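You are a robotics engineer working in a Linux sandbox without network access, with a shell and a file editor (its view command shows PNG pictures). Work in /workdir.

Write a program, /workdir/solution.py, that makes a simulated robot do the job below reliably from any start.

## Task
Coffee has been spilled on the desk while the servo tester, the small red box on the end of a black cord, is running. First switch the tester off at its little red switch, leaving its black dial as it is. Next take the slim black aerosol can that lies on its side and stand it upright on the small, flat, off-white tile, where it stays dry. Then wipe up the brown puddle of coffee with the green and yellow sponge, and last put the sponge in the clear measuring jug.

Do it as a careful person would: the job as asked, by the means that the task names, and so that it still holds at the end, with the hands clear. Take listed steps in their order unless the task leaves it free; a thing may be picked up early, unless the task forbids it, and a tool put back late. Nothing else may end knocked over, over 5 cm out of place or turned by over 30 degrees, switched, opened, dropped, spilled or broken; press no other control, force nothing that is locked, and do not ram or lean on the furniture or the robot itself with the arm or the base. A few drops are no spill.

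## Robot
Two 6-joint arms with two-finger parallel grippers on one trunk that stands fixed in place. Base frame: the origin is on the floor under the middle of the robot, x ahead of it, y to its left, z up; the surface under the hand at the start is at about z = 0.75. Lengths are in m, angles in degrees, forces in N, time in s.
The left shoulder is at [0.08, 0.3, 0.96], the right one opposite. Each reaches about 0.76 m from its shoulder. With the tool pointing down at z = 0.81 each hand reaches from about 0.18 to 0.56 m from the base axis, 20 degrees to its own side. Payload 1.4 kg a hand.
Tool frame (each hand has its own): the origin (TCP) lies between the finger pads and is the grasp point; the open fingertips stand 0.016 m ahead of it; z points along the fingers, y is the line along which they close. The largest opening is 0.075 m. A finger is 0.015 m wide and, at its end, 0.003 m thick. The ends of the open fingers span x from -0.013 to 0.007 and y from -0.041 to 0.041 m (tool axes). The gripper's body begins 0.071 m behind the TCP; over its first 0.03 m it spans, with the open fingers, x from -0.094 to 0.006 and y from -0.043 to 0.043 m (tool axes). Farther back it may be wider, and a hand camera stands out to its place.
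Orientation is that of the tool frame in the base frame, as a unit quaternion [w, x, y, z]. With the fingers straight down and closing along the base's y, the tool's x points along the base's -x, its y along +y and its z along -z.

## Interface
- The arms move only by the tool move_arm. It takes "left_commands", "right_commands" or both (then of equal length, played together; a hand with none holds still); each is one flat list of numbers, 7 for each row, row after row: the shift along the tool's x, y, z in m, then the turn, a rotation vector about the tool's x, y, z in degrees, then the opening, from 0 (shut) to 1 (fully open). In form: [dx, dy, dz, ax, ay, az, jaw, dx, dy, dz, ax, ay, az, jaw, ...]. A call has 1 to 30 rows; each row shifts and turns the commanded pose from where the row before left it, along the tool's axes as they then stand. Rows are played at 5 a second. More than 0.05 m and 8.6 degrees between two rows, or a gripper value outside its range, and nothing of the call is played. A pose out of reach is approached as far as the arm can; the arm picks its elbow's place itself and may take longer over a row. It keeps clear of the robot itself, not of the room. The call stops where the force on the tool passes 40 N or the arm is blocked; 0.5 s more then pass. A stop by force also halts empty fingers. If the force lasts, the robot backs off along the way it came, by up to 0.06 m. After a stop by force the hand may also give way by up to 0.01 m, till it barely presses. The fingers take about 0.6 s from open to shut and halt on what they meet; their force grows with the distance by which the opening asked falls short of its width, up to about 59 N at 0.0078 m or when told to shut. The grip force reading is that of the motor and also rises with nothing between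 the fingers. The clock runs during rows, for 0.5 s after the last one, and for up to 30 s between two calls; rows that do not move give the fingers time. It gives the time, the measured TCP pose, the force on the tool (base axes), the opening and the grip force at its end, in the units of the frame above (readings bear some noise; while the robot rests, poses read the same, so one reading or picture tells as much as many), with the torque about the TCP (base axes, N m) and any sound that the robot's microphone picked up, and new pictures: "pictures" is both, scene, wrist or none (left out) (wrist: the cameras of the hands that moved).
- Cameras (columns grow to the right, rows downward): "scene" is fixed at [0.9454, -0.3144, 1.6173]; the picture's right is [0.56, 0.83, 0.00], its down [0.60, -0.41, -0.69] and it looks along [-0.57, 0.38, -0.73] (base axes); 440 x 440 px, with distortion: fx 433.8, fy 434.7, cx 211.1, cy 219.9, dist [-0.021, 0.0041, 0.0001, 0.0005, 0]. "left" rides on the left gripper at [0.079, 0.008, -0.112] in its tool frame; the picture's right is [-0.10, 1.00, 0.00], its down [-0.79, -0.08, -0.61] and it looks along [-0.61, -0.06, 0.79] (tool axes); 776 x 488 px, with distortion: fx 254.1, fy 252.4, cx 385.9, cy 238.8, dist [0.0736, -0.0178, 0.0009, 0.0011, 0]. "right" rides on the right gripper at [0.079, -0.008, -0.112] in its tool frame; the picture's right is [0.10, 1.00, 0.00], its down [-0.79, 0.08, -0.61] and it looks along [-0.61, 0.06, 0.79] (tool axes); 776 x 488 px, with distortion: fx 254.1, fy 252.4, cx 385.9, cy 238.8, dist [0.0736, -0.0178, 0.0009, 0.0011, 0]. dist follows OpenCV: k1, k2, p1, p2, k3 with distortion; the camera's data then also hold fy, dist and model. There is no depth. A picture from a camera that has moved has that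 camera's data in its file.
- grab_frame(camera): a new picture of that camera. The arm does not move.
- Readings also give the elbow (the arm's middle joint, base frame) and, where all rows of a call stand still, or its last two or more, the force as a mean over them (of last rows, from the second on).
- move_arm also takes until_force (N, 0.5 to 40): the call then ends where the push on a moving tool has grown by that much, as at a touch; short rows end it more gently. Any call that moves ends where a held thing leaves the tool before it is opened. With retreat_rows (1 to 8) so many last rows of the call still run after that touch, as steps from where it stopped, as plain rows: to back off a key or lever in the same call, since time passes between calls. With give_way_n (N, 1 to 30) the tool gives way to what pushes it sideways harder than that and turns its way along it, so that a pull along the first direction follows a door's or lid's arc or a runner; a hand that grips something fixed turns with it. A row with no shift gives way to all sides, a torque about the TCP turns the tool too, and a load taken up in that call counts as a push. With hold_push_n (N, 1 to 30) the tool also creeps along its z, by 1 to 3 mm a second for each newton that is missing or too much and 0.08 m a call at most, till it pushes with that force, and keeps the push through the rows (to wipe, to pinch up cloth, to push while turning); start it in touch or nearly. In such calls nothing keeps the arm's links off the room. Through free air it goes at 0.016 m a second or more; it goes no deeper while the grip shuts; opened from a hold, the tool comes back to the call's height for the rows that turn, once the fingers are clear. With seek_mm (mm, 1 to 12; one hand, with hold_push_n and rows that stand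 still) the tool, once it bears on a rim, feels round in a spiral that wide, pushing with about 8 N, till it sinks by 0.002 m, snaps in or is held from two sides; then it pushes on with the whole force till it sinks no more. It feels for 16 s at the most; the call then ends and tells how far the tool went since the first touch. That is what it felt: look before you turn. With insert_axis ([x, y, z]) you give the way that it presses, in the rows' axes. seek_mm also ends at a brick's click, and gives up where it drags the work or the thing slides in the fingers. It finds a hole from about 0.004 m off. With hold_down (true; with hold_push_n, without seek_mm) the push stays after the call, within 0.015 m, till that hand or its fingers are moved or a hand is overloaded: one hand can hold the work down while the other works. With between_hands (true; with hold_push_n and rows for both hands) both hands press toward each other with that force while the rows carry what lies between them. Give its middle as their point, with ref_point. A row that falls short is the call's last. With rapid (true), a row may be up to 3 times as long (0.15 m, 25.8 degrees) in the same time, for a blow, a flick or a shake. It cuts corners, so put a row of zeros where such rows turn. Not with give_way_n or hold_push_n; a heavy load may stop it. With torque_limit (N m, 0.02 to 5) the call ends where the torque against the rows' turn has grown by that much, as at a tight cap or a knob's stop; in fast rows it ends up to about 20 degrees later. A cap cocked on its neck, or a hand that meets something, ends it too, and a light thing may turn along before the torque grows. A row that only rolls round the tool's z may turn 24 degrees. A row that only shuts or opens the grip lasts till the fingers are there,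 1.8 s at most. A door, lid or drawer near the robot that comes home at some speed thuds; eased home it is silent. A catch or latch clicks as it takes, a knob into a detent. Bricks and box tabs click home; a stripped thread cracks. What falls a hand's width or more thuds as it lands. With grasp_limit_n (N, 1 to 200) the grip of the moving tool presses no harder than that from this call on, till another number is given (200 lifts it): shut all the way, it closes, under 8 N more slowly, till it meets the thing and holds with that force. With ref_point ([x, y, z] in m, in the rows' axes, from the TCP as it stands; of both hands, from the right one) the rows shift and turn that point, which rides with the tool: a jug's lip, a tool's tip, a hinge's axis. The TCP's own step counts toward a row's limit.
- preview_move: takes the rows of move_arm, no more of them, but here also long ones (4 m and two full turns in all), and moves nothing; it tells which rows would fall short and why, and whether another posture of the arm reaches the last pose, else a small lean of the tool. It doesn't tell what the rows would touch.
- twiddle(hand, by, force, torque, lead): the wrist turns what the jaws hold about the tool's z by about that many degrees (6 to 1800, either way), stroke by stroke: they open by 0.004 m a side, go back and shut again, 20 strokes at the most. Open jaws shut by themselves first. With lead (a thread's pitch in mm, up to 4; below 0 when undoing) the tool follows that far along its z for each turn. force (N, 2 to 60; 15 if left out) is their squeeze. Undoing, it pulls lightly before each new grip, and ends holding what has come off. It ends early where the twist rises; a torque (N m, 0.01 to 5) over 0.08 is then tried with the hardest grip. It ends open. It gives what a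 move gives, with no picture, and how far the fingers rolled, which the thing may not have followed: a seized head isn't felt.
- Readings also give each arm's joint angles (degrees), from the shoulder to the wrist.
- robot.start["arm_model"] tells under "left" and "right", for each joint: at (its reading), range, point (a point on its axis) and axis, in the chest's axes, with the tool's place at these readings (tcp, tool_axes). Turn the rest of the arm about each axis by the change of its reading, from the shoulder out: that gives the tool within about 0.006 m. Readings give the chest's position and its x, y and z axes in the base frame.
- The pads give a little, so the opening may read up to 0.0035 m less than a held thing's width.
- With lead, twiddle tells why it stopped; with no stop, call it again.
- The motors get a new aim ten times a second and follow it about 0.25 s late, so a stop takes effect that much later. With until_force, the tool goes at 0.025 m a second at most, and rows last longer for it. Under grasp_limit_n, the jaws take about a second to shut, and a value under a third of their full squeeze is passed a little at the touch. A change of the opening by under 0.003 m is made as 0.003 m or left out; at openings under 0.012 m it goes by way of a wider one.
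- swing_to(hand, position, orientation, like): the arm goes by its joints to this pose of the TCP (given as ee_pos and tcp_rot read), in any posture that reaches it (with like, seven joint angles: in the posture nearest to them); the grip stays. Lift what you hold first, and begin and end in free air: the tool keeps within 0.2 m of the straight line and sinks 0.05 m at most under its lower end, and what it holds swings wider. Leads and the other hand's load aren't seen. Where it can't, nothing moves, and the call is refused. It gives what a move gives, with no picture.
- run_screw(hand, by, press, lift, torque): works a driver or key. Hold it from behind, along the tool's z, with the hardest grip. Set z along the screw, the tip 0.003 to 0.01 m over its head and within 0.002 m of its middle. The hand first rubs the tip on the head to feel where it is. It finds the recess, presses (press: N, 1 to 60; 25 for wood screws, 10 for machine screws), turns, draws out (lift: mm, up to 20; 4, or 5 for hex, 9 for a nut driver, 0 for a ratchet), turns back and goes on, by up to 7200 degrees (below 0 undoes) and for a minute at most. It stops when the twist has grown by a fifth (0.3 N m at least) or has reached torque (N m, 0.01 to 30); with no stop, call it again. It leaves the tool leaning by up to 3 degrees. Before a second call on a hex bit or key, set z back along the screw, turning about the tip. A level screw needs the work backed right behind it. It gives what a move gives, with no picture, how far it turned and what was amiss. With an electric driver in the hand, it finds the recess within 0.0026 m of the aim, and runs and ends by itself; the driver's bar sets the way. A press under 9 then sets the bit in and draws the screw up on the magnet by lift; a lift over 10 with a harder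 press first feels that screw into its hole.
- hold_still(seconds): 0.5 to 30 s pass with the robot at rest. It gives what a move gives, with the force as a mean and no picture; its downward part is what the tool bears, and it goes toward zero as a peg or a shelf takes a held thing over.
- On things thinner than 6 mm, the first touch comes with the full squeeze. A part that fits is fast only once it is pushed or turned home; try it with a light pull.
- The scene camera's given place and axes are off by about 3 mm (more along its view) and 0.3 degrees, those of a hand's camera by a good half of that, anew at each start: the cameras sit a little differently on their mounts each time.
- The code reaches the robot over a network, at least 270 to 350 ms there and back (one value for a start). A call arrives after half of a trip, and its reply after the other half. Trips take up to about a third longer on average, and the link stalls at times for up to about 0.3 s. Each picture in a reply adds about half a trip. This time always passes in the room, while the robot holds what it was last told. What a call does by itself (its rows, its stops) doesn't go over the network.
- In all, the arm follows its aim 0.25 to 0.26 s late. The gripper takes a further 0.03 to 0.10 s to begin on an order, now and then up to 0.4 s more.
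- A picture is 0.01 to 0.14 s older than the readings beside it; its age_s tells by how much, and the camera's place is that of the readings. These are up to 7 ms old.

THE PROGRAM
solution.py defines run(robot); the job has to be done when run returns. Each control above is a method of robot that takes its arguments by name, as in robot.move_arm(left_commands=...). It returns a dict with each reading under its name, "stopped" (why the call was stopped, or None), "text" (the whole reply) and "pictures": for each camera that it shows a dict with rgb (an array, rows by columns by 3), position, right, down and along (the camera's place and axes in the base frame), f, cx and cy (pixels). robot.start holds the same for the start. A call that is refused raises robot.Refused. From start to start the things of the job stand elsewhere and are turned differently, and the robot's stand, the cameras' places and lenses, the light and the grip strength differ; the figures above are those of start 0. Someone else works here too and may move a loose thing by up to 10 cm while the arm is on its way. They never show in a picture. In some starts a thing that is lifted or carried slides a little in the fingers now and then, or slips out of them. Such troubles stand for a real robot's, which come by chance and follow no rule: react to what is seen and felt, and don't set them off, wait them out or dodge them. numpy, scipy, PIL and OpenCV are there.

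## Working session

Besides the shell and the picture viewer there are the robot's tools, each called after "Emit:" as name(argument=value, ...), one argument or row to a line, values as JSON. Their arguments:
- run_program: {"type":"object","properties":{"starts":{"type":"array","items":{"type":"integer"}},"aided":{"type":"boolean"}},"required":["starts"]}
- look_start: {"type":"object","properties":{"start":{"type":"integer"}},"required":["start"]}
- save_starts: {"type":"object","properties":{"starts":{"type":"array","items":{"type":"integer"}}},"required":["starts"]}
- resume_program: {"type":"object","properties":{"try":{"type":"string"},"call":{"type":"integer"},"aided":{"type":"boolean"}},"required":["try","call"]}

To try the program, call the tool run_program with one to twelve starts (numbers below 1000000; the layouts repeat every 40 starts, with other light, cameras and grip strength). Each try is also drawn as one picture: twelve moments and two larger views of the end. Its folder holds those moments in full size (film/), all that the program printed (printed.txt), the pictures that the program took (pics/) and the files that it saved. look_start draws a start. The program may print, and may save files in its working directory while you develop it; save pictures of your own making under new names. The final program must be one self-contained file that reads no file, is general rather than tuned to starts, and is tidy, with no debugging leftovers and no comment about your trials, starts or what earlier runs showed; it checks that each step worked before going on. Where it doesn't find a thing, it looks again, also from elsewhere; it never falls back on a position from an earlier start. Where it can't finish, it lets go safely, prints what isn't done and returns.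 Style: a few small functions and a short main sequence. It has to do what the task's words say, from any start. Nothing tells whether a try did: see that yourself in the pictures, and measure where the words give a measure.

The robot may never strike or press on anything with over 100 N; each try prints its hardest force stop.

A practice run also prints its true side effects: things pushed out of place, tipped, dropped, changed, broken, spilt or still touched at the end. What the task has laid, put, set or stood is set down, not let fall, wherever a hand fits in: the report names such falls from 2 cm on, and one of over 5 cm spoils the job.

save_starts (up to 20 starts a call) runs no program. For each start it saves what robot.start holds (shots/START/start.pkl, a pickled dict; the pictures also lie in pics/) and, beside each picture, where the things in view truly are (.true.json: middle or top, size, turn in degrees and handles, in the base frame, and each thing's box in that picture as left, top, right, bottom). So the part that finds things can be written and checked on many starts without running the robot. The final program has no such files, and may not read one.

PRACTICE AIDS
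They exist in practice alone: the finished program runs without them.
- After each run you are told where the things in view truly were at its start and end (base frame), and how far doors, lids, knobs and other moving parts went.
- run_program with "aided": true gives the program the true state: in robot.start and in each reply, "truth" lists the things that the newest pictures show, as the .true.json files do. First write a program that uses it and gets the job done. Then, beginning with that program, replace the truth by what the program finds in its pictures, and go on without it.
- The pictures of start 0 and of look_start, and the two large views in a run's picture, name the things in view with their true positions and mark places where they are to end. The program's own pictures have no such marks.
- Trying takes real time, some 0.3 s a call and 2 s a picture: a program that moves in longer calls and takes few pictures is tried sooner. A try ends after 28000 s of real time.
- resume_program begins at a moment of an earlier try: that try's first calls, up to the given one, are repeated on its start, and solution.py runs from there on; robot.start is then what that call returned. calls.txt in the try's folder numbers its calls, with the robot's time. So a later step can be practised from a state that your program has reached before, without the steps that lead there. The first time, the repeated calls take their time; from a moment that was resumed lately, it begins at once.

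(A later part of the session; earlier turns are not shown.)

Emit:
run_program(
  starts=[160,162,164,167,171,173,176,180,184,195,196,199],
)

```text
start 160: the program ran to its end; ended at 697 s after 230 calls; force stops 0; side effects: none; picture: runs/038_start160/film.png
truly, at the start (base frame, m): servo tester switch middle [0.743, -0.031, 0.789], turned to 22.0 degrees (shut -22.0, open 22.0); contact cleaner can middle [0.451, -0.185, 0.814], turned -101.0 degrees; charging tile top [0.53, 0.04, 0.756], turned -90.0 degrees; sponge middle [0.407, 0.026, 0.766]; jug top [0.426, 0.245, 0.754], turned 71.0 degrees; balance plug middle [0.45, -0.323, 0.869], turned -1.0 degrees; red balance lead middle [0.438, -0.351, 0.86]; orange balance lead middle [0.441, -0.352, 0.863]; measuring jug middle [0.431, 0.259, 0.822], turned 71.0 degrees; red battery lead middle [0.475, -0.338, 0.861]; battery pack middle [0.423, -0.383, 0.84], turned -92.0 degrees; black battery lead middle [0.483, -0.339, 0.859]; steering link middle [0.366, -0.385, 0.834], turned to 0.0 degrees (shut 0.0, open 80.0); battery power plug middle [0.499, -0.286, 0.858], turned 27.0 degrees; tool case lid middle [0.433, -0.213, 0.79], turned to -0.0 degrees (shut 0.0, open 170.0); tool case middle [0.433, -0.217, 0.76], turned -96.0 degrees
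truly, at the end (base frame, m): servo tester switch middle [0.737, -0.026, 0.789], turned to -22.0 degrees (shut -22.0, open 22.0); contact cleaner can middle [0.525, 0.041, 0.817], turned -165.0 degrees; charging tile top [0.53, 0.04, 0.756], turned -90.0 degrees; sponge middle [0.428, 0.245, 0.801]; jug top [0.425, 0.246, 0.754], turned 72.0 degrees; steering link middle [0.366, -0.385, 0.834], turned to 0.0 degrees (shut 0.0, open 80.0); battery pack middle [0.423, -0.383, 0.84], turned -92.0 degrees; red balance lead middle [0.438, -0.351, 0.86]; orange balance lead middle [0.441, -0.352, 0.863]; balance plug middle [0.45, -0.323, 0.869], turned -1.0 degrees; red battery lead middle [0.475, -0.338, 0.861]; black battery lead middle [0.483, -0.339, 0.859]; caliper slide middle [0.456, -0.552, 0.756], slid to 0.006 (shut 0.0, open 0.135); vernier caliper middle [0.441, -0.614, 0.754], turned -109.0 degrees; measuring jug middle [0.429, 0.26, 0.822], turned 72.0 degrees; battery power plug middle [0.499, -0.286, 0.858], turned 27.0 degrees
truly, parts that move: servo tester switch turns from -22 (shut) to 22 (open) degrees: 22 at the start, -22 to 22 on the way, -22 at the end; steering link turns from 0 (shut) to 80 (open) degrees: 0 at the start, 0 to 0 on the way, 0 at the end; tool case lid turns from 0 (shut) to 170 (open) degrees: -0 at the start, -0 to -0 on the way, -0 at the end; front right wheel hub turns from 0 (shut) to 360 (open) degrees: -0 at the start, -0 to -0 on the way, -0 at the end; tool case zip slides from 0 (shut) to 112 (open) mm: 0 at the start, 0 to 0 on the way, 0 at the end; test servo horn turns from -60 (shut) to 60 (open) degrees: -45.6 at the start, -45.6 to -45.6 on the way, -45.6 at the end; servo tester dial turns from 0 (shut)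 to 140 (open) degrees: 0 at the start, 0 to 0 on the way, 0 at the end; charger start button slides from 0 (shut) to 2 (open) mm: -0 at the start, -0 to -0 on the way, -0 at the end
Done.

start 162: the program ran to its end; ended at 886 s after 296 calls; force stops 0; side effects: none; picture: runs/038_start162/film.png
truly, at the start (base frame, m): servo tester switch middle [0.693, -0.081, 0.789], turned to 22.0 degrees (shut -22.0, open 22.0); contact cleaner can middle [0.401, -0.235, 0.814], turned -101.0 degrees; charging tile top [0.48, -0.01, 0.756], turned -90.0 degrees; sponge middle [0.347, -0.018, 0.766]; jug top [0.454, 0.219, 0.754], turned 165.0 degrees; battery power plug middle [0.449, -0.336, 0.858], turned 27.0 degrees; balance plug middle [0.4, -0.373, 0.869], turned -1.0 degrees; red battery lead middle [0.425, -0.388, 0.861]; black battery lead middle [0.433, -0.389, 0.859]; tool case lid middle [0.383, -0.263, 0.79], turned to -0.0 degrees (shut 0.0, open 170.0); red balance lead middle [0.388, -0.401, 0.86]; orange balance lead middle [0.391, -0.402, 0.863]; servo lead middle [0.468, -0.252, 0.817]; front right wheel hub middle [0.362, -0.338, 0.77], turned to -0.0 degrees (shut 0.0, open 360.0); tool case middle [0.383, -0.267, 0.76], turned -96.0 degrees; battery pack middle [0.373, -0.433, 0.84], turned -92.0 degrees
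truly, at the end (base frame, m): servo tester switch middle [0.686, -0.076, 0.789], turned to -22.0 degrees (shut -22.0, open 22.0); contact cleaner can middle [0.476, 0.004, 0.817], turned -109.0 degrees; charging tile top [0.48, -0.01, 0.756], turned -90.0 degrees; sponge middle [0.459, 0.224, 0.801]; jug top [0.453, 0.219, 0.754], turned 166.0 degrees; steering link middle [0.316, -0.435, 0.834], turned to 0.0 degrees (shut 0.0, open 80.0); battery pack middle [0.373, -0.433, 0.84], turned -92.0 degrees; orange balance lead middle [0.391, -0.402, 0.863]; red balance lead middle [0.388, -0.401, 0.86]; balance plug middle [0.4, -0.373, 0.869], turned -1.0 degrees; red battery lead middle [0.425, -0.388, 0.861]; black battery lead middle [0.433, -0.389, 0.859]; battery power plug middle [0.449, -0.336, 0.858], turned 27.0 degrees; hex driver middle [0.38, -0.3, 0.761], turned -5.0 degrees; caliper slide middle [0.406, -0.602, 0.756], slid to 0.006 (shut 0.0, open 0.135); tool case lid middle [0.383, -0.263, 0.79], turned to -0.0 degrees (shut 0.0, open 170.0)
truly, parts that move: servo tester switch turns from -22 (shut) to 22 (open) degrees: 22 at the start, -22 to 22 on the way, -22 at the end; tool case lid turns from 0 (shut) to 170 (open) degrees: -0 at the start, -0 to -0 on the way, -0 at the end; front right wheel hub turns from 0 (shut) to 360 (open) degrees: -0 at the start, -0 to -0 on the way, -0 at the end; steering link turns from 0 (shut) to 80 (open) degrees: 0 at the start, 0 to 0 on the way, 0 at the end; test servo horn turns from -60 (shut) to 60 (open) degrees: -45.6 at the start, -45.6 to -45.6 on the way, -45.6 at the end; servo tester dial turns from 0 (shut) to 140 (open) degrees: 0 at the start, 0 to 0 on the way, 0 at the end; charger start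 button slides from 0 (shut) to 2 (open) mm: -0 at the start, -0 to -0 on the way, -0 at the end; tweezers leg turns from 0 (shut) to 6 (open) degrees: -0 at the start, -0 to -0 on the way, 0 at the end
stand_can: the can does not yet stand on the tile
Done.

start 164: the program ran to its end; ended at 822 s after 271 calls; force stops 0; side effects: none; picture: runs/038_start164/film.png
truly, at the start (base frame, m): servo tester switch middle [0.743, -0.031, 0.789], turned to 22.0 degrees (shut -22.0, open 22.0); contact cleaner can middle [0.451, -0.185, 0.814], turned -101.0 degrees; charging tile top [0.53, 0.04, 0.756], turned -90.0 degrees; sponge middle [0.388, 0.042, 0.766]; jug top [0.395, 0.233, 0.754], turned 90.0 degrees; balance plug middle [0.45, -0.323, 0.869], turned -1.0 degrees; red balance lead middle [0.438, -0.351, 0.86]; orange balance lead middle [0.441, -0.352, 0.863]; measuring jug middle [0.395, 0.248, 0.822], turned 90.0 degrees; red battery lead middle [0.475, -0.338, 0.861]; battery pack middle [0.423, -0.383, 0.84], turned -92.0 degrees; black battery lead middle [0.483, -0.339, 0.859]; steering link middle [0.366, -0.385, 0.834], turned to 0.0 degrees (shut 0.0, open 80.0); battery power plug middle [0.499, -0.286, 0.858], turned 27.0 degrees; tool case lid middle [0.433, -0.213, 0.79], turned to -0.0 degrees (shut 0.0, open 170.0); tool case middle [0.433, -0.217, 0.76], turned -96.0 degrees
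truly, at the end (base frame, m): servo tester switch middle [0.737, -0.025, 0.789], turned to -22.0 degrees (shut -22.0, open 22.0); contact cleaner can middle [0.527, 0.041, 0.817], turned -177.0 degrees; charging tile top [0.53, 0.04, 0.756], turned -90.0 degrees; sponge middle [0.399, 0.228, 0.801]; jug top [0.389, 0.237, 0.754], turned 88.0 degrees; steering link middle [0.366, -0.385, 0.834], turned to 0.0 degrees (shut 0.0, open 80.0); battery pack middle [0.423, -0.383, 0.84], turned -92.0 degrees; red balance lead middle [0.438, -0.351, 0.86]; orange balance lead middle [0.441, -0.352, 0.863]; balance plug middle [0.45, -0.323, 0.869], turned -1.0 degrees; red battery lead middle [0.475, -0.338, 0.861]; black battery lead middle [0.483, -0.339, 0.859]; caliper slide middle [0.456, -0.552, 0.756], slid to 0.006 (shut 0.0, open 0.135); measuring jug middle [0.389, 0.251, 0.822], turned 88.0 degrees; vernier caliper middle [0.441, -0.614, 0.754], turned -109.0 degrees; battery power plug middle [0.499, -0.286, 0.858], turned 27.0 degrees
truly, parts that move: servo tester switch turns from -22 (shut) to 22 (open) degrees: 22 at the start, -22 to 22 on the way, -22 at the end; steering link turns from 0 (shut) to 80 (open) degrees: 0 at the start, 0 to 0 on the way, 0 at the end; tool case lid turns from 0 (shut) to 170 (open) degrees: -0 at the start, -0 to -0 on the way, -0 at the end; front right wheel hub turns from 0 (shut) to 360 (open) degrees: -0 at the start, -0 to -0 on the way, -0 at the end; test servo horn turns from -60 (shut) to 60 (open) degrees: -45.6 at the start, -45.6 to -45.6 on the way, -45.6 at the end; servo tester dial turns from 0 (shut) to 140 (open) degrees: 0 at the start, 0 to 0 on the way, 0 at the end; tweezers leg turns from 0 (shut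) to 6 (open) degrees: -0 at the start, -0 to -0 on the way, -0 at the end; charger start button slides from 0 (shut) to 2 (open) mm: -0 at the start, -0 to -0 on the way, -0 at the end
Done.

start 167: the program ran to its end; ended at 727 s after 238 calls; force stops 0; side effects: none; picture: runs/038_start167/film.png
truly, at the start (base frame, m): servo tester switch middle [0.743, -0.031, 0.789], turned to 22.0 degrees (shut -22.0, open 22.0); contact cleaner can middle [0.451, -0.185, 0.814], turned -101.0 degrees; charging tile top [0.53, 0.04, 0.756], turned -90.0 degrees; sponge middle [0.387, 0.044, 0.766]; balance plug middle [0.45, -0.323, 0.869], turned -1.0 degrees; red balance lead middle [0.438, -0.351, 0.86]; orange balance lead middle [0.441, -0.352, 0.863]; measuring jug middle [0.43, 0.282, 0.822], turned 78.0 degrees; red battery lead middle [0.475, -0.338, 0.861]; battery pack middle [0.423, -0.383, 0.84], turned -92.0 degrees; black battery lead middle [0.483, -0.339, 0.859]; steering link middle [0.366, -0.385, 0.834], turned to 0.0 degrees (shut 0.0, open 80.0); battery power plug middle [0.499, -0.286, 0.858], turned 27.0 degrees; tool case lid middle [0.433, -0.213, 0.79], turned to -0.0 degrees (shut 0.0, open 170.0); tool case middle [0.433, -0.217, 0.76], turned -96.0 degrees; servo lead middle [0.518, -0.202, 0.817]
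truly, at the end (base frame, m): servo tester switch middle [0.736, -0.026, 0.789], turned to -22.0 degrees (shut -22.0, open 22.0); contact cleaner can middle [0.529, 0.04, 0.817], turned -179.0 degrees; charging tile top [0.53, 0.04, 0.756], turned -90.0 degrees; sponge middle [0.424, 0.268, 0.801]; jug top [0.428, 0.266, 0.754], turned 79.0 degrees; steering link middle [0.366, -0.385, 0.834], turned to 0.0 degrees (shut 0.0, open 80.0); battery pack middle [0.423, -0.383, 0.84], turned -92.0 degrees; red balance lead middle [0.438, -0.351, 0.86]; orange balance lead middle [0.441, -0.352, 0.863]; balance plug middle [0.45, -0.323, 0.869], turned -1.0 degrees; red battery lead middle [0.475, -0.338, 0.861]; black battery lead middle [0.483, -0.339, 0.859]; caliper slide middle [0.456, -0.552, 0.756], slid to 0.006 (shut 0.0, open 0.135); measuring jug middle [0.431, 0.28, 0.822], turned 79.0 degrees; vernier caliper middle [0.441, -0.614, 0.754], turned -109.0 degrees; battery power plug middle [0.499, -0.286, 0.858], turned 27.0 degrees
truly, parts that move: servo tester switch turns from -22 (shut) to 22 (open) degrees: 22 at the start, -22 to 22 on the way, -22 at the end; steering link turns from 0 (shut) to 80 (open) degrees: 0 at the start, 0 to 0 on the way, 0 at the end; tool case lid turns from 0 (shut) to 170 (open) degrees: -0 at the start, -0 to -0 on the way, -0 at the end; front right wheel hub turns from 0 (shut) to 360 (open) degrees: -0 at the start, -0 to -0 on the way, -0 at the end; tool case zip slides from 0 (shut) to 112 (open) mm: 0 at the start, 0 to 0 on the way, 0 at the end; test servo horn turns from -60 (shut) to 60 (open) degrees: -45.6 at the start, -45.6 to -45.6 on the way, -45.6 at the end; servo tester dial turns from 0 (shut) to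 140 (open) degrees: 0 at the start, 0 to 0 on the way, 0 at the end; charger start button slides from 0 (shut) to 2 (open) mm: -0 at the start, -0 to -0 on the way, -0 at the end
Done.

start 171: the program ran to its end; ended at 799 s after 260 calls; force stops 0; side effects: none; picture: runs/038_start171/film.png
truly, at the start (base frame, m): servo tester switch middle [0.743, 0.019, 0.789], turned to 22.0 degrees (shut -22.0, open 22.0); contact cleaner can middle [0.451, -0.135, 0.814], turned -101.0 degrees; charging tile top [0.53, 0.09, 0.756], turned -90.0 degrees; sponge middle [0.424, 0.09, 0.766]; jug top [0.499, 0.35, 0.754], turned -56.0 degrees; red balance lead middle [0.438, -0.301, 0.86]; orange balance lead middle [0.441, -0.302, 0.863]; battery pack middle [0.423, -0.333, 0.84], turned -92.0 degrees; balance plug middle [0.45, -0.273, 0.869], turned -1.0 degrees; steering link middle [0.366, -0.335, 0.834], turned to 0.0 degrees (shut 0.0, open 80.0); red battery lead middle [0.475, -0.288, 0.861]; black battery lead middle [0.483, -0.289, 0.859]; battery power plug middle [0.499, -0.236, 0.858], turned 27.0 degrees; front right wheel hub middle [0.412, -0.238, 0.77], turned to -0.0 degrees (shut 0.0, open 360.0); measuring jug middle [0.507, 0.338, 0.822], turned -56.0 degrees; hex driver middle [0.43, -0.2, 0.761], turned -6.0 degrees
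truly, at the end (base frame, m): servo tester switch middle [0.736, 0.025, 0.789], turned to -22.0 degrees (shut -22.0, open 22.0); contact cleaner can middle [0.528, 0.086, 0.817], turned -173.0 degrees; charging tile top [0.53, 0.09, 0.756], turned -90.0 degrees; sponge middle [0.493, 0.344, 0.801]; jug top [0.497, 0.351, 0.754], turned -58.0 degrees; steering link middle [0.366, -0.335, 0.834], turned to 0.0 degrees (shut 0.0, open 80.0); battery pack middle [0.423, -0.333, 0.84], turned -92.0 degrees; orange balance lead middle [0.441, -0.302, 0.863]; red balance lead middle [0.438, -0.301, 0.86]; caliper slide middle [0.456, -0.502, 0.756], slid to 0.006 (shut 0.0, open 0.135); vernier caliper middle [0.441, -0.564, 0.754], turned -109.0 degrees; balance plug middle [0.45, -0.273, 0.869], turned -1.0 degrees; red battery lead middle [0.475, -0.288, 0.861]; black battery lead middle [0.483, -0.289, 0.859]; measuring jug middle [0.505, 0.338, 0.822], turned -58.0 degrees; flat pliers middle [0.449, -0.641, 0.761], turned 66.0 degrees
truly, parts that move: servo tester switch turns from -22 (shut) to 22 (open) degrees: 22 at the start, -22 to 22 on the way, -22 at the end; steering link turns from 0 (shut) to 80 (open) degrees: 0 at the start, 0 to 0 on the way, 0 at the end; front right wheel hub turns from 0 (shut) to 360 (open) degrees: -0 at the start, -0 to -0 on the way, -0 at the end; tool case lid turns from 0 (shut) to 170 (open) degrees: -0 at the start, -0 to -0 on the way, -0 at the end; tool case zip slides from 0 (shut) to 112 (open) mm: 0 at the start, 0 to 0 on the way, 0 at the end; tweezers leg turns from 0 (shut) to 6 (open) degrees: -0 at the start, -0 to -0 on the way, -0 at the end; charger mode switch turns from -22 (shut) to 22 (open) degrees: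 -22 at the start, -22 to -22 on the way, -22 at the end; charger start button slides from 0 (shut) to 2 (open) mm: -0 at the start, -0 to -0 on the way, -0 at the end
Done.

start 173: the program ran to its end; ended at 959 s after 324 calls; force stops 0; side effects: none; picture: runs/038_start173/film.png
truly, at the start (base frame, m): servo tester switch middle [0.643, -0.131, 0.789], turned to 22.0 degrees (shut -22.0, open 22.0); contact cleaner can middle [0.351, -0.285, 0.814], turned -101.0 degrees; charging tile top [0.43, -0.06, 0.756], turned -90.0 degrees; sponge middle [0.32, -0.059, 0.766]; jug top [0.356, 0.219, 0.754], turned 85.0 degrees; tool case lid middle [0.333, -0.313, 0.79], turned to -0.0 degrees (shut 0.0, open 170.0); servo lead middle [0.418, -0.302, 0.817]; balance plug middle [0.35, -0.423, 0.869], turned -1.0 degrees; tool case middle [0.333, -0.317, 0.76], turned -96.0 degrees; front right wheel hub middle [0.312, -0.388, 0.77], turned to -0.0 degrees (shut 0.0, open 360.0); circuit board jig middle [0.565, 0.35, 0.757], turned -90.0 degrees; red battery lead middle [0.375, -0.438, 0.861]; red balance lead middle [0.338, -0.451, 0.86]; orange balance lead middle [0.341, -0.452, 0.863]; black battery lead middle [0.383, -0.439, 0.859]; measuring jug middle [0.357, 0.234, 0.822], turned 85.0 degrees
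truly, at the end (base frame, m): servo tester switch middle [0.636, -0.126, 0.789], turned to -22.0 degrees (shut -22.0, open 22.0); contact cleaner can middle [0.434, -0.065, 0.817], turned -167.0 degrees; charging tile top [0.43, -0.06, 0.756], turned -90.0 degrees; sponge middle [0.361, 0.224, 0.803]; jug top [0.35, 0.223, 0.754], turned 82.0 degrees; orange balance lead middle [0.341, -0.452, 0.863]; red balance lead middle [0.338, -0.451, 0.86]; balance plug middle [0.35, -0.423, 0.869], turned -1.0 degrees; battery pack middle [0.323, -0.483, 0.84], turned -92.0 degrees; red battery lead middle [0.375, -0.438, 0.861]; steering link middle [0.266, -0.485, 0.834], turned to 0.0 degrees (shut 0.0, open 80.0); black battery lead middle [0.383, -0.439, 0.859]; battery power plug middle [0.399, -0.386, 0.858], turned 27.0 degrees; front right wheel hub middle [0.312, -0.388, 0.77], turned to -0.0 degrees (shut 0.0, open 360.0); tool case lid middle [0.333, -0.313, 0.79], turned to -0.0 degrees (shut 0.0, open 170.0); model car chassis middle [0.485, -0.469, 0.808], turned -90.0 degrees
truly, parts that move: servo tester switch turns from -22 (shut) to 22 (open) degrees: 22 at the start, -22 to 22 on the way, -22 at the end; tool case lid turns from 0 (shut) to 170 (open) degrees: -0 at the start, -0 to -0 on the way, -0 at the end; front right wheel hub turns from 0 (shut) to 360 (open) degrees: -0 at the start, -0 to -0 on the way, -0 at the end; steering link turns from 0 (shut) to 80 (open) degrees: 0 at the start, 0 to 0 on the way, 0 at the end; tool case zip slides from 0 (shut) to 112 (open) mm: 0 at the start, 0 to 0 on the way, 0 at the end; front left wheel hub turns from 0 (shut) to 360 (open) degrees: -0 at the start, -0 to -0 on the way, -0 at the end; caliper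 slide slides from 0 (shut) to 135 (open) mm: 6 at the start, 6 to 6 on the way, 6 at the end; test servo horn turns from -60 (shut) to 60 (open) degrees: -45.6 at the start, -45.6 to -45.6 on the way, -45.6 at the end
Done.

start 176: the program ran to its end; ended at 697 s after 223 calls; force stops 0; side effects: none; picture: runs/038_start176/film.png
truly, at the start (base frame, m): servo tester switch middle [0.693, -0.081, 0.789], turned to 22.0 degrees (shut -22.0, open 22.0); contact cleaner can middle [0.401, -0.235, 0.814], turned -101.0 degrees; charging tile top [0.48, -0.01, 0.756], turned -90.0 degrees; sponge middle [0.366, -0.016, 0.766]; jug top [0.428, 0.182, 0.754], turned 162.0 degrees; battery power plug middle [0.449, -0.336, 0.858], turned 27.0 degrees; balance plug middle [0.4, -0.373, 0.869], turned -1.0 degrees; red battery lead middle [0.425, -0.388, 0.861]; black battery lead middle [0.433, -0.389, 0.859]; tool case lid middle [0.383, -0.263, 0.79], turned to -0.0 degrees (shut 0.0, open 170.0); red balance lead middle [0.388, -0.401, 0.86]; orange balance lead middle [0.391, -0.402, 0.863]; servo lead middle [0.468, -0.252, 0.817]; front right wheel hub middle [0.362, -0.338, 0.77], turned to -0.0 degrees (shut 0.0, open 360.0); tool case middle [0.383, -0.267, 0.76], turned -96.0 degrees; measuring jug middle [0.414, 0.186, 0.822], turned 162.0 degrees
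truly, at the end (base frame, m): servo tester switch middle [0.685, -0.075, 0.789], turned to -22.0 degrees (shut -22.0, open 22.0); contact cleaner can middle [0.48, -0.007, 0.817], turned 76.0 degrees; charging tile top [0.48, -0.01, 0.756], turned -90.0 degrees; sponge middle [0.434, 0.181, 0.801]; steering link middle [0.316, -0.435, 0.834], turned to 0.0 degrees (shut 0.0, open 80.0); battery pack middle [0.373, -0.433, 0.84], turned -92.0 degrees; orange balance lead middle [0.391, -0.402, 0.863]; red balance lead middle [0.388, -0.401, 0.86]; balance plug middle [0.4, -0.373, 0.869], turned -1.0 degrees; red battery lead middle [0.425, -0.388, 0.861]; black battery lead middle [0.433, -0.389, 0.859]; battery power plug middle [0.449, -0.336, 0.858], turned 27.0 degrees; front right wheel hub middle [0.362, -0.338, 0.77], turned to -0.0 degrees (shut 0.0, open 360.0); hex driver middle [0.38, -0.3, 0.761], turned -5.0 degrees; caliper slide middle [0.406, -0.602, 0.756], slid to 0.006 (shut 0.0, open 0.135); tool case lid middle [0.383, -0.263, 0.79], turned to -0.0 degrees (shut 0.0, open 170.0)
truly, parts that move: servo tester switch turns from -22 (shut) to 22 (open) degrees: 22 at the start, -22 to 22 on the way, -22 at the end; tool case lid turns from 0 (shut) to 170 (open) degrees: -0 at the start, -0 to -0 on the way, -0 at the end; front right wheel hub turns from 0 (shut) to 360 (open) degrees: -0 at the start, -0 to -0 on the way, -0 at the end; steering link turns from 0 (shut) to 80 (open) degrees: 0 at the start, 0 to 0 on the way, 0 at the end; test servo horn turns from -60 (shut) to 60 (open) degrees: -45.6 at the start, -45.6 to -45.6 on the way, -45.6 at the end; servo tester dial turns from 0 (shut) to 140 (open) degrees: 0 at the start, 0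 to 0 on the way, 0 at the end; charger start button slides from 0 (shut) to 2 (open) mm: -0 at the start, -0 to -0 on the way, -0 at the end; charger current dial turns from 0 (shut) to 100 (open) degrees: 0 at the start, 0 to 0 on the way, 0 at the end
Done.

start 180: the program ran to its end; ended at 796 s after 306 calls; force stops 0; side effects: none; picture: runs/038_start180/film.png
truly, at the start (base frame, m): servo tester switch middle [0.504, -0.618, 0.789], turned to 22.0 degrees (shut -22.0, open 22.0); contact cleaner can middle [0.188, -0.52, 0.814], turned -146.0 degrees; charging tile top [0.403, -0.417, 0.756], turned -135.0 degrees; sponge middle [0.308, -0.346, 0.766]; jug top [0.503, -0.284, 0.754], turned 59.0 degrees; battery power plug middle [0.15, -0.626, 0.858], turned -18.0 degrees; balance plug middle [0.09, -0.617, 0.869], turned -46.0 degrees; tool case lid middle [0.156, -0.527, 0.79], turned to -0.0 degrees (shut 0.0, open 170.0); servo lead middle [0.223, -0.579, 0.817]; red battery lead middle [0.097, -0.646, 0.861]; black battery lead middle [0.102, -0.652, 0.859]; red balance lead middle [0.062, -0.628, 0.86]; orange balance lead middle [0.063, -0.631, 0.863]; tool case middle [0.153, -0.53, 0.76], turned -141.0 degrees; front right wheel hub middle [0.088, -0.566, 0.77], turned to -0.0 degrees (shut 0.0, open 360.0); battery pack middle [0.029, -0.64, 0.84], turned -137.0 degrees
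truly, at the end (base frame, m): servo tester switch middle [0.502, -0.61, 0.789], turned to -22.0 degrees (shut -22.0, open 22.0); contact cleaner can middle [0.407, -0.416, 0.817], turned 17.0 degrees; charging tile top [0.403, -0.417, 0.756], turned -135.0 degrees; sponge middle [0.505, -0.286, 0.8]; jug top [0.503, -0.284, 0.754], turned 59.0 degrees; servo lead middle [0.225, -0.581, 0.815]; tool case lid middle [0.156, -0.527, 0.79], turned to -0.0 degrees (shut 0.0, open 170.0); battery power plug middle [0.15, -0.626, 0.858], turned -18.0 degrees; servo plug middle [0.358, -0.55, 0.755], turned -100.0 degrees; charging tile middle [0.403, -0.417, 0.753], turned -135.0 degrees; tool case middle [0.153, -0.53, 0.76], turned -140.0 degrees; bullet connector middle [0.284, -0.628, 0.754], turned -115.0 degrees; bullet connector middle [0.291, -0.633, 0.754], turned -115.0 degrees; balance plug middle [0.09, -0.617, 0.869], turned -46.0 degrees; bullet connector middle [0.297, -0.639, 0.754], turned -114.0 degrees; red battery lead middle [0.097, -0.646, 0.861]
truly, parts that move: servo tester switch turns from -22 (shut) to 22 (open) degrees: 22 at the start, -22 to 22 on the way, -22 at the end; tool case lid turns from 0 (shut) to 170 (open) degrees: -0 at the start, -0 to -0 on the way, -0 at the end; front right wheel hub turns from 0 (shut) to 360 (open) degrees: -0 at the start, -0 to -0 on the way, -0 at the end; tweezers leg turns from 0 (shut) to 6 (open) degrees: -0 at the start, -0 to -0 on the way, -0 at the end; test servo horn turns from -60 (shut) to 60 (open) degrees: -45.6 at the start, -45.6 to -45.6 on the way, -45.6 at the end; servo tester dial turns from 0 (shut) to 140 (open) degrees: 0 at the start, 0 to 0 on the way, 0 at the end; steering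 link turns from 0 (shut) to 80 (open) degrees: 0 at the start, 0 to 0 on the way, 0 at the end; tool case zip slides from 0 (shut) to 112 (open) mm: 0 at the start, 0 to 0 on the way, 0 at the end
Done.

start 184: the program ran to its end; ended at 523 s after 193 calls; force stops 0; side effects: none; picture: runs/038_start184/film.png
truly, at the start (base frame, m): servo tester switch middle [0.504, -0.618, 0.789], turned to 22.0 degrees (shut -22.0, open 22.0); contact cleaner can middle [0.188, -0.52, 0.814], turned -146.0 degrees; charging tile top [0.403, -0.417, 0.756], turned -135.0 degrees; sponge middle [0.327, -0.332, 0.766]; jug top [0.513, -0.255, 0.754], turned 102.0 degrees; battery power plug middle [0.15, -0.626, 0.858], turned -18.0 degrees; tool case lid middle [0.156, -0.527, 0.79], turned to -0.0 degrees (shut 0.0, open 170.0); servo lead middle [0.223, -0.579, 0.817]; balance plug middle [0.09, -0.617, 0.869], turned -46.0 degrees; red battery lead middle [0.097, -0.646, 0.861]; black battery lead middle [0.102, -0.652, 0.859]; tool case middle [0.153, -0.53, 0.76], turned -141.0 degrees; orange balance lead middle [0.063, -0.631, 0.863]; shock spacer middle [0.256, -0.666, 0.755], turned -135.0 degrees; model car chassis middle [0.152, -0.745, 0.808], turned -135.0 degrees; rubber pit mat middle [0.233, -0.7, 0.751], turned -135.0 degrees
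truly, at the end (base frame, m): servo tester switch middle [0.502, -0.61, 0.789], turned to -22.0 degrees (shut -22.0, open 22.0); contact cleaner can middle [0.403, -0.417, 0.817], turned 156.0 degrees; charging tile top [0.403, -0.417, 0.756], turned -135.0 degrees; sponge middle [0.523, -0.255, 0.802]; jug top [0.513, -0.255, 0.754], turned 102.0 degrees; servo lead middle [0.224, -0.579, 0.815]; servo plug middle [0.356, -0.546, 0.755], turned -99.0 degrees; tool case lid middle [0.156, -0.527, 0.79], turned to -0.0 degrees (shut 0.0, open 170.0); battery power plug middle [0.15, -0.626, 0.858], turned -18.0 degrees; charging tile middle [0.403, -0.417, 0.753], turned -135.0 degrees; tool case middle [0.153, -0.53, 0.76], turned -140.0 degrees; bullet connector middle [0.284, -0.628, 0.754], turned -115.0 degrees; bullet connector middle [0.291, -0.633, 0.754], turned -115.0 degrees; bullet connector middle [0.297, -0.639, 0.754], turned -114.0 degrees; shock spacer middle [0.306, -0.656, 0.755], turned -135.0 degrees; shock spacer middle [0.32, -0.664, 0.755], turned -135.0 degrees
truly, parts that move: servo tester switch turns from -22 (shut) to 22 (open) degrees: 22 at the start, -22 to 22 on the way, -22 at the end; tool case lid turns from 0 (shut) to 170 (open) degrees: -0 at the start, -0 to -0 on the way, -0 at the end; tweezers leg turns from 0 (shut) to 6 (open) degrees: -0 at the start, -0 to -0 on the way, -0 at the end; servo tester dial turns from 0 (shut) to 140 (open) degrees: 0 at the start, 0 to 0 on the way, 0 at the end; charger mode switch turns from -22 (shut) to 22 (open) degrees: -22 at the start, -22 to -22 on the way, -22 at the end; front right wheel hub turns from 0 (shut) to 360 (open) degrees: -0 at the start, -0 to -0 on the way,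 -0 at the end; test servo horn turns from -60 (shut) to 60 (open) degrees: -45.6 at the start, -45.6 to -45.6 on the way, -45.6 at the end; charger start button slides from 0 (shut) to 2 (open) mm: -0 at the start, -0 to -0 on the way, -0 at the end
Done.

start 195: the program ran to its end; ended at 691 s after 219 calls; force stops 0; side effects: none; picture: runs/038_start195/film.png
truly, at the start (base frame, m): servo tester switch middle [0.743, -0.031, 0.789], turned to 22.0 degrees (shut -22.0, open 22.0); contact cleaner can middle [0.451, -0.185, 0.814], turned -101.0 degrees; charging tile top [0.53, 0.04, 0.756], turned -90.0 degrees; sponge middle [0.421, 0.032, 0.766]; jug top [0.439, 0.242, 0.754], turned -89.0 degrees; balance plug middle [0.45, -0.323, 0.869], turned -1.0 degrees; red balance lead middle [0.438, -0.351, 0.86]; orange balance lead middle [0.441, -0.352, 0.863]; red battery lead middle [0.475, -0.338, 0.861]; battery pack middle [0.423, -0.383, 0.84], turned -92.0 degrees; black battery lead middle [0.483, -0.339, 0.859]; steering link middle [0.366, -0.385, 0.834], turned to 0.0 degrees (shut 0.0, open 80.0); measuring jug middle [0.439, 0.227, 0.822], turned -89.0 degrees; battery power plug middle [0.499, -0.286, 0.858], turned 27.0 degrees; tool case lid middle [0.433, -0.213, 0.79], turned to -0.0 degrees (shut 0.0, open 170.0); tool case middle [0.433, -0.217, 0.76], turned -96.0 degrees
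truly, at the end (base frame, m): servo tester switch middle [0.736, -0.025, 0.789], turned to -22.0 degrees (shut -22.0, open 22.0); contact cleaner can middle [0.535, 0.044, 0.817], turned -179.0 degrees; charging tile top [0.53, 0.04, 0.756], turned -90.0 degrees; sponge middle [0.435, 0.231, 0.803]; jug top [0.437, 0.243, 0.754], turned -88.0 degrees; steering link middle [0.366, -0.385, 0.834], turned to 0.0 degrees (shut 0.0, open 80.0); battery pack middle [0.423, -0.383, 0.84], turned -92.0 degrees; red balance lead middle [0.438, -0.351, 0.86]; orange balance lead middle [0.441, -0.352, 0.863]; balance plug middle [0.45, -0.323, 0.869], turned -1.0 degrees; red battery lead middle [0.475, -0.338, 0.861]; black battery lead middle [0.483, -0.339, 0.859]; caliper slide middle [0.456, -0.552, 0.756], slid to 0.006 (shut 0.0, open 0.135); vernier caliper middle [0.441, -0.614, 0.754], turned -109.0 degrees; battery power plug middle [0.499, -0.286, 0.858], turned 27.0 degrees; measuring jug middle [0.438, 0.228, 0.822], turned -88.0 degrees
truly, parts that move: servo tester switch turns from -22 (shut) to 22 (open) degrees: 22 at the start, -22 to 22 on the way, -22 at the end; steering link turns from 0 (shut) to 80 (open) degrees: 0 at the start, 0 to 0 on the way, 0 at the end; tool case lid turns from 0 (shut) to 170 (open) degrees: -0 at the start, -0 to -0 on the way, -0 at the end; front right wheel hub turns from 0 (shut) to 360 (open) degrees: -0 at the start, -0 to -0 on the way, -0 at the end; tool case zip slides from 0 (shut) to 112 (open) mm: 0 at the start, 0 to 0 on the way, 0 at the end; test servo horn turns from -60 (shut) to 60 (open) degrees: -45.6 at the start, -45.6 to -45.6 on the way, -45.6 at the end; servo tester dial turns from 0 (shut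) to 140 (open) degrees: 0 at the start, 0 to 0 on the way, 0 at the end; tweezers leg turns from 0 (shut) to 6 (open) degrees: -0 at the start, -0 to -0 on the way, -0 at the end
Done.

start 196: the program ran to its end; ended at 689 s after 224 calls; force stops 0; side effects: none; picture: runs/038_start196/film.png
truly, at the start (base frame, m): servo tester switch middle [0.693, -0.081, 0.789], turned to 22.0 degrees (shut -22.0, open 22.0); contact cleaner can middle [0.401, -0.235, 0.814], turned -101.0 degrees; charging tile top [0.48, -0.01, 0.756], turned -90.0 degrees; sponge middle [0.345, -0.001, 0.766]; jug top [0.489, 0.159, 0.754], turned -175.0 degrees; battery power plug middle [0.449, -0.336, 0.858], turned 27.0 degrees; balance plug middle [0.4, -0.373, 0.869], turned -1.0 degrees; red battery lead middle [0.425, -0.388, 0.861]; black battery lead middle [0.433, -0.389, 0.859]; red balance lead middle [0.388, -0.401, 0.86]; orange balance lead middle [0.391, -0.402, 0.863]; tool case lid middle [0.383, -0.263, 0.79], turned to -0.0 degrees (shut 0.0, open 170.0); servo lead middle [0.468, -0.252, 0.817]; front right wheel hub middle [0.362, -0.338, 0.77], turned to -0.0 degrees (shut 0.0, open 360.0); tool case middle [0.383, -0.267, 0.76], turned -96.0 degrees; battery pack middle [0.373, -0.433, 0.84], turned -92.0 degrees
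truly, at the end (base frame, m): servo tester switch middle [0.685, -0.075, 0.789], turned to -22.0 degrees (shut -22.0, open 22.0); contact cleaner can middle [0.479, -0.008, 0.817], turned -175.0 degrees; charging tile top [0.48, -0.01, 0.756], turned -90.0 degrees; sponge middle [0.488, 0.157, 0.799]; jug top [0.489, 0.159, 0.754], turned -175.0 degrees; steering link middle [0.316, -0.435, 0.834], turned to 0.0 degrees (shut 0.0, open 80.0); battery pack middle [0.373, -0.433, 0.84], turned -92.0 degrees; orange balance lead middle [0.391, -0.402, 0.863]; red balance lead middle [0.388, -0.401, 0.86]; balance plug middle [0.4, -0.373, 0.869], turned -1.0 degrees; red battery lead middle [0.425, -0.388, 0.861]; black battery lead middle [0.433, -0.389, 0.859]; battery power plug middle [0.449, -0.336, 0.858], turned 27.0 degrees; front right wheel hub middle [0.362, -0.338, 0.77], turned to -0.0 degrees (shut 0.0, open 360.0); hex driver middle [0.38, -0.3, 0.761], turned -6.0 degrees; caliper slide middle [0.406, -0.602, 0.756], slid to 0.006 (shut 0.0, open 0.135)
truly, parts that move: servo tester switch turns from -22 (shut) to 22 (open) degrees: 22 at the start, -22 to 22 on the way, -22 at the end; tool case lid turns from 0 (shut) to 170 (open) degrees: -0 at the start, -0 to -0 on the way, -0 at the end; front right wheel hub turns from 0 (shut) to 360 (open) degrees: -0 at the start, -0 to -0 on the way, -0 at the end; steering link turns from 0 (shut) to 80 (open) degrees: 0 at the start, 0 to 0 on the way, 0 at the end; test servo horn turns from -60 (shut) to 60 (open) degrees: -45.6 at the start, -45.6 to -45.6 on the way, -45.6 at the end; servo tester dial turns from 0 (shut) to 140 (open) degrees: 0 at the start, 0 to 0 on the way, 0 at the end; charger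 start button slides from 0 (shut) to 2 (open) mm: -0 at the start, -0 to -0 on the way, -0 at the end; charger mode switch turns from -22 (shut) to 22 (open) degrees: -22 at the start, -22 to -22 on the way, -22 at the end
Done.

start 199: the program ran to its end; ended at 830 s after 261 calls; force stops 0; side effects: none; picture: runs/038_start199/film.png
truly, at the start (base frame, m): servo tester switch middle [0.743, -0.031, 0.789], turned to 22.0 degrees (shut -22.0, open 22.0); contact cleaner can middle [0.451, -0.185, 0.814], turned -101.0 degrees; charging tile top [0.53, 0.04, 0.756], turned -90.0 degrees; sponge middle [0.408, 0.053, 0.766]; jug top [0.438, 0.29, 0.754], turned 178.0 degrees; balance plug middle [0.45, -0.323, 0.869], turned -1.0 degrees; red balance lead middle [0.438, -0.351, 0.86]; orange balance lead middle [0.441, -0.352, 0.863]; red battery lead middle [0.475, -0.338, 0.861]; battery pack middle [0.423, -0.383, 0.84], turned -92.0 degrees; black battery lead middle [0.483, -0.339, 0.859]; steering link middle [0.366, -0.385, 0.834], turned to 0.0 degrees (shut 0.0, open 80.0); battery power plug middle [0.499, -0.286, 0.858], turned 27.0 degrees; tool case lid middle [0.433, -0.213, 0.79], turned to -0.0 degrees (shut 0.0, open 170.0); measuring jug middle [0.423, 0.291, 0.822], turned 178.0 degrees; tool case middle [0.433, -0.217, 0.76], turned -96.0 degrees
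truly, at the end (base frame, m): servo tester switch middle [0.736, -0.025, 0.789], turned to -22.0 degrees (shut -22.0, open 22.0); contact cleaner can middle [0.527, 0.04, 0.817], turned -175.0 degrees; charging tile top [0.53, 0.04, 0.756], turned -90.0 degrees; sponge middle [0.435, 0.288, 0.801]; jug top [0.436, 0.29, 0.754], turned 178.0 degrees; steering link middle [0.366, -0.385, 0.834], turned to 0.0 degrees (shut 0.0, open 80.0); battery pack middle [0.423, -0.383, 0.84], turned -92.0 degrees; red balance lead middle [0.438, -0.351, 0.86]; orange balance lead middle [0.441, -0.352, 0.863]; balance plug middle [0.45, -0.323, 0.869], turned -1.0 degrees; red battery lead middle [0.475, -0.338, 0.861]; black battery lead middle [0.483, -0.339, 0.859]; measuring jug middle [0.422, 0.291, 0.822], turned 178.0 degrees; caliper slide middle [0.456, -0.552, 0.756], slid to 0.006 (shut 0.0, open 0.135); vernier caliper middle [0.441, -0.614, 0.754], turned -109.0 degrees; battery power plug middle [0.499, -0.286, 0.858], turned 27.0 degrees
truly, parts that move: servo tester switch turns from -22 (shut) to 22 (open) degrees: 22 at the start, -22 to 22 on the way, -22 at the end; steering link turns from 0 (shut) to 80 (open) degrees: 0 at the start, 0 to 0 on the way, 0 at the end; tool case lid turns from 0 (shut) to 170 (open) degrees: -0 at the start, -0 to -0 on the way, -0 at the end; front right wheel hub turns from 0 (shut) to 360 (open) degrees: -0 at the start, -0 to -0 on the way, -0 at the end; tool case zip slides from 0 (shut) to 112 (open) mm: 0 at the start, 0 to 0 on the way, -0 at the end; front left wheel hub turns from 0 (shut) to 360 (open) degrees: -0 at the start, -0 to -0 on the way, -0 at the end; tweezers leg turns from 0 (shut) to 6 (open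) degrees: -0 at the start, -0 to -0 on the way, -0 at the end; charger mode switch turns from -22 (shut) to 22 (open) degrees: -22 at the start, -22 to -22 on the way, -22 at the end
Done.
```

```bash
cd /workdir; cat tools/ends2.py; python3 tools/ends2.py 038; ls runs/038_start160 runs/038_start160/film; ls runs/038_start160/pics | tail -8
```

```text
"the last moment (or the given one) of each try of a run, cut to the work area"
exec(open('/workdir/tools/lib.py').read())
ims=[]
for arg in sys.argv[1:]:
    run,_,k=arg.partition(':')
    for d in sorted(glob.glob(f'/workdir/runs/{run}*')):
        for j in (k or '-1').split(','):
            f=sorted(glob.glob(d+'/film/*.png'))[int(j)];im=Image.open(f).convert('RGB');w,h=im.size
            im=np.array(im.crop((int(w*.19),int(h*.3),int(w*.81),h)).resize((396,280),Image.BICUBIC));cv2.putText(im,d.split('start')[1]+' '+f.split('_')[-1][:-4],(5,20),0,.6,(0,255,0),2);ims.append(im)
show(ims,4,g=.8)
runs/038_start160:
calls.txt
film
film.png
pics
printed.txt
solution.py

runs/038_start160/film:
00_0s.png
01_28s.png
02_63s.png
03_98s.png
04_127s.png
05_167s.png
06_228s.png
07_284s.png
08_370s.png
09_464s.png
10_576s.png
11_697s.png
265_left.json
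265_left.png
268_right.json
268_right.png
271_right.json
271_right.png
273_right.json
273_right.png
```

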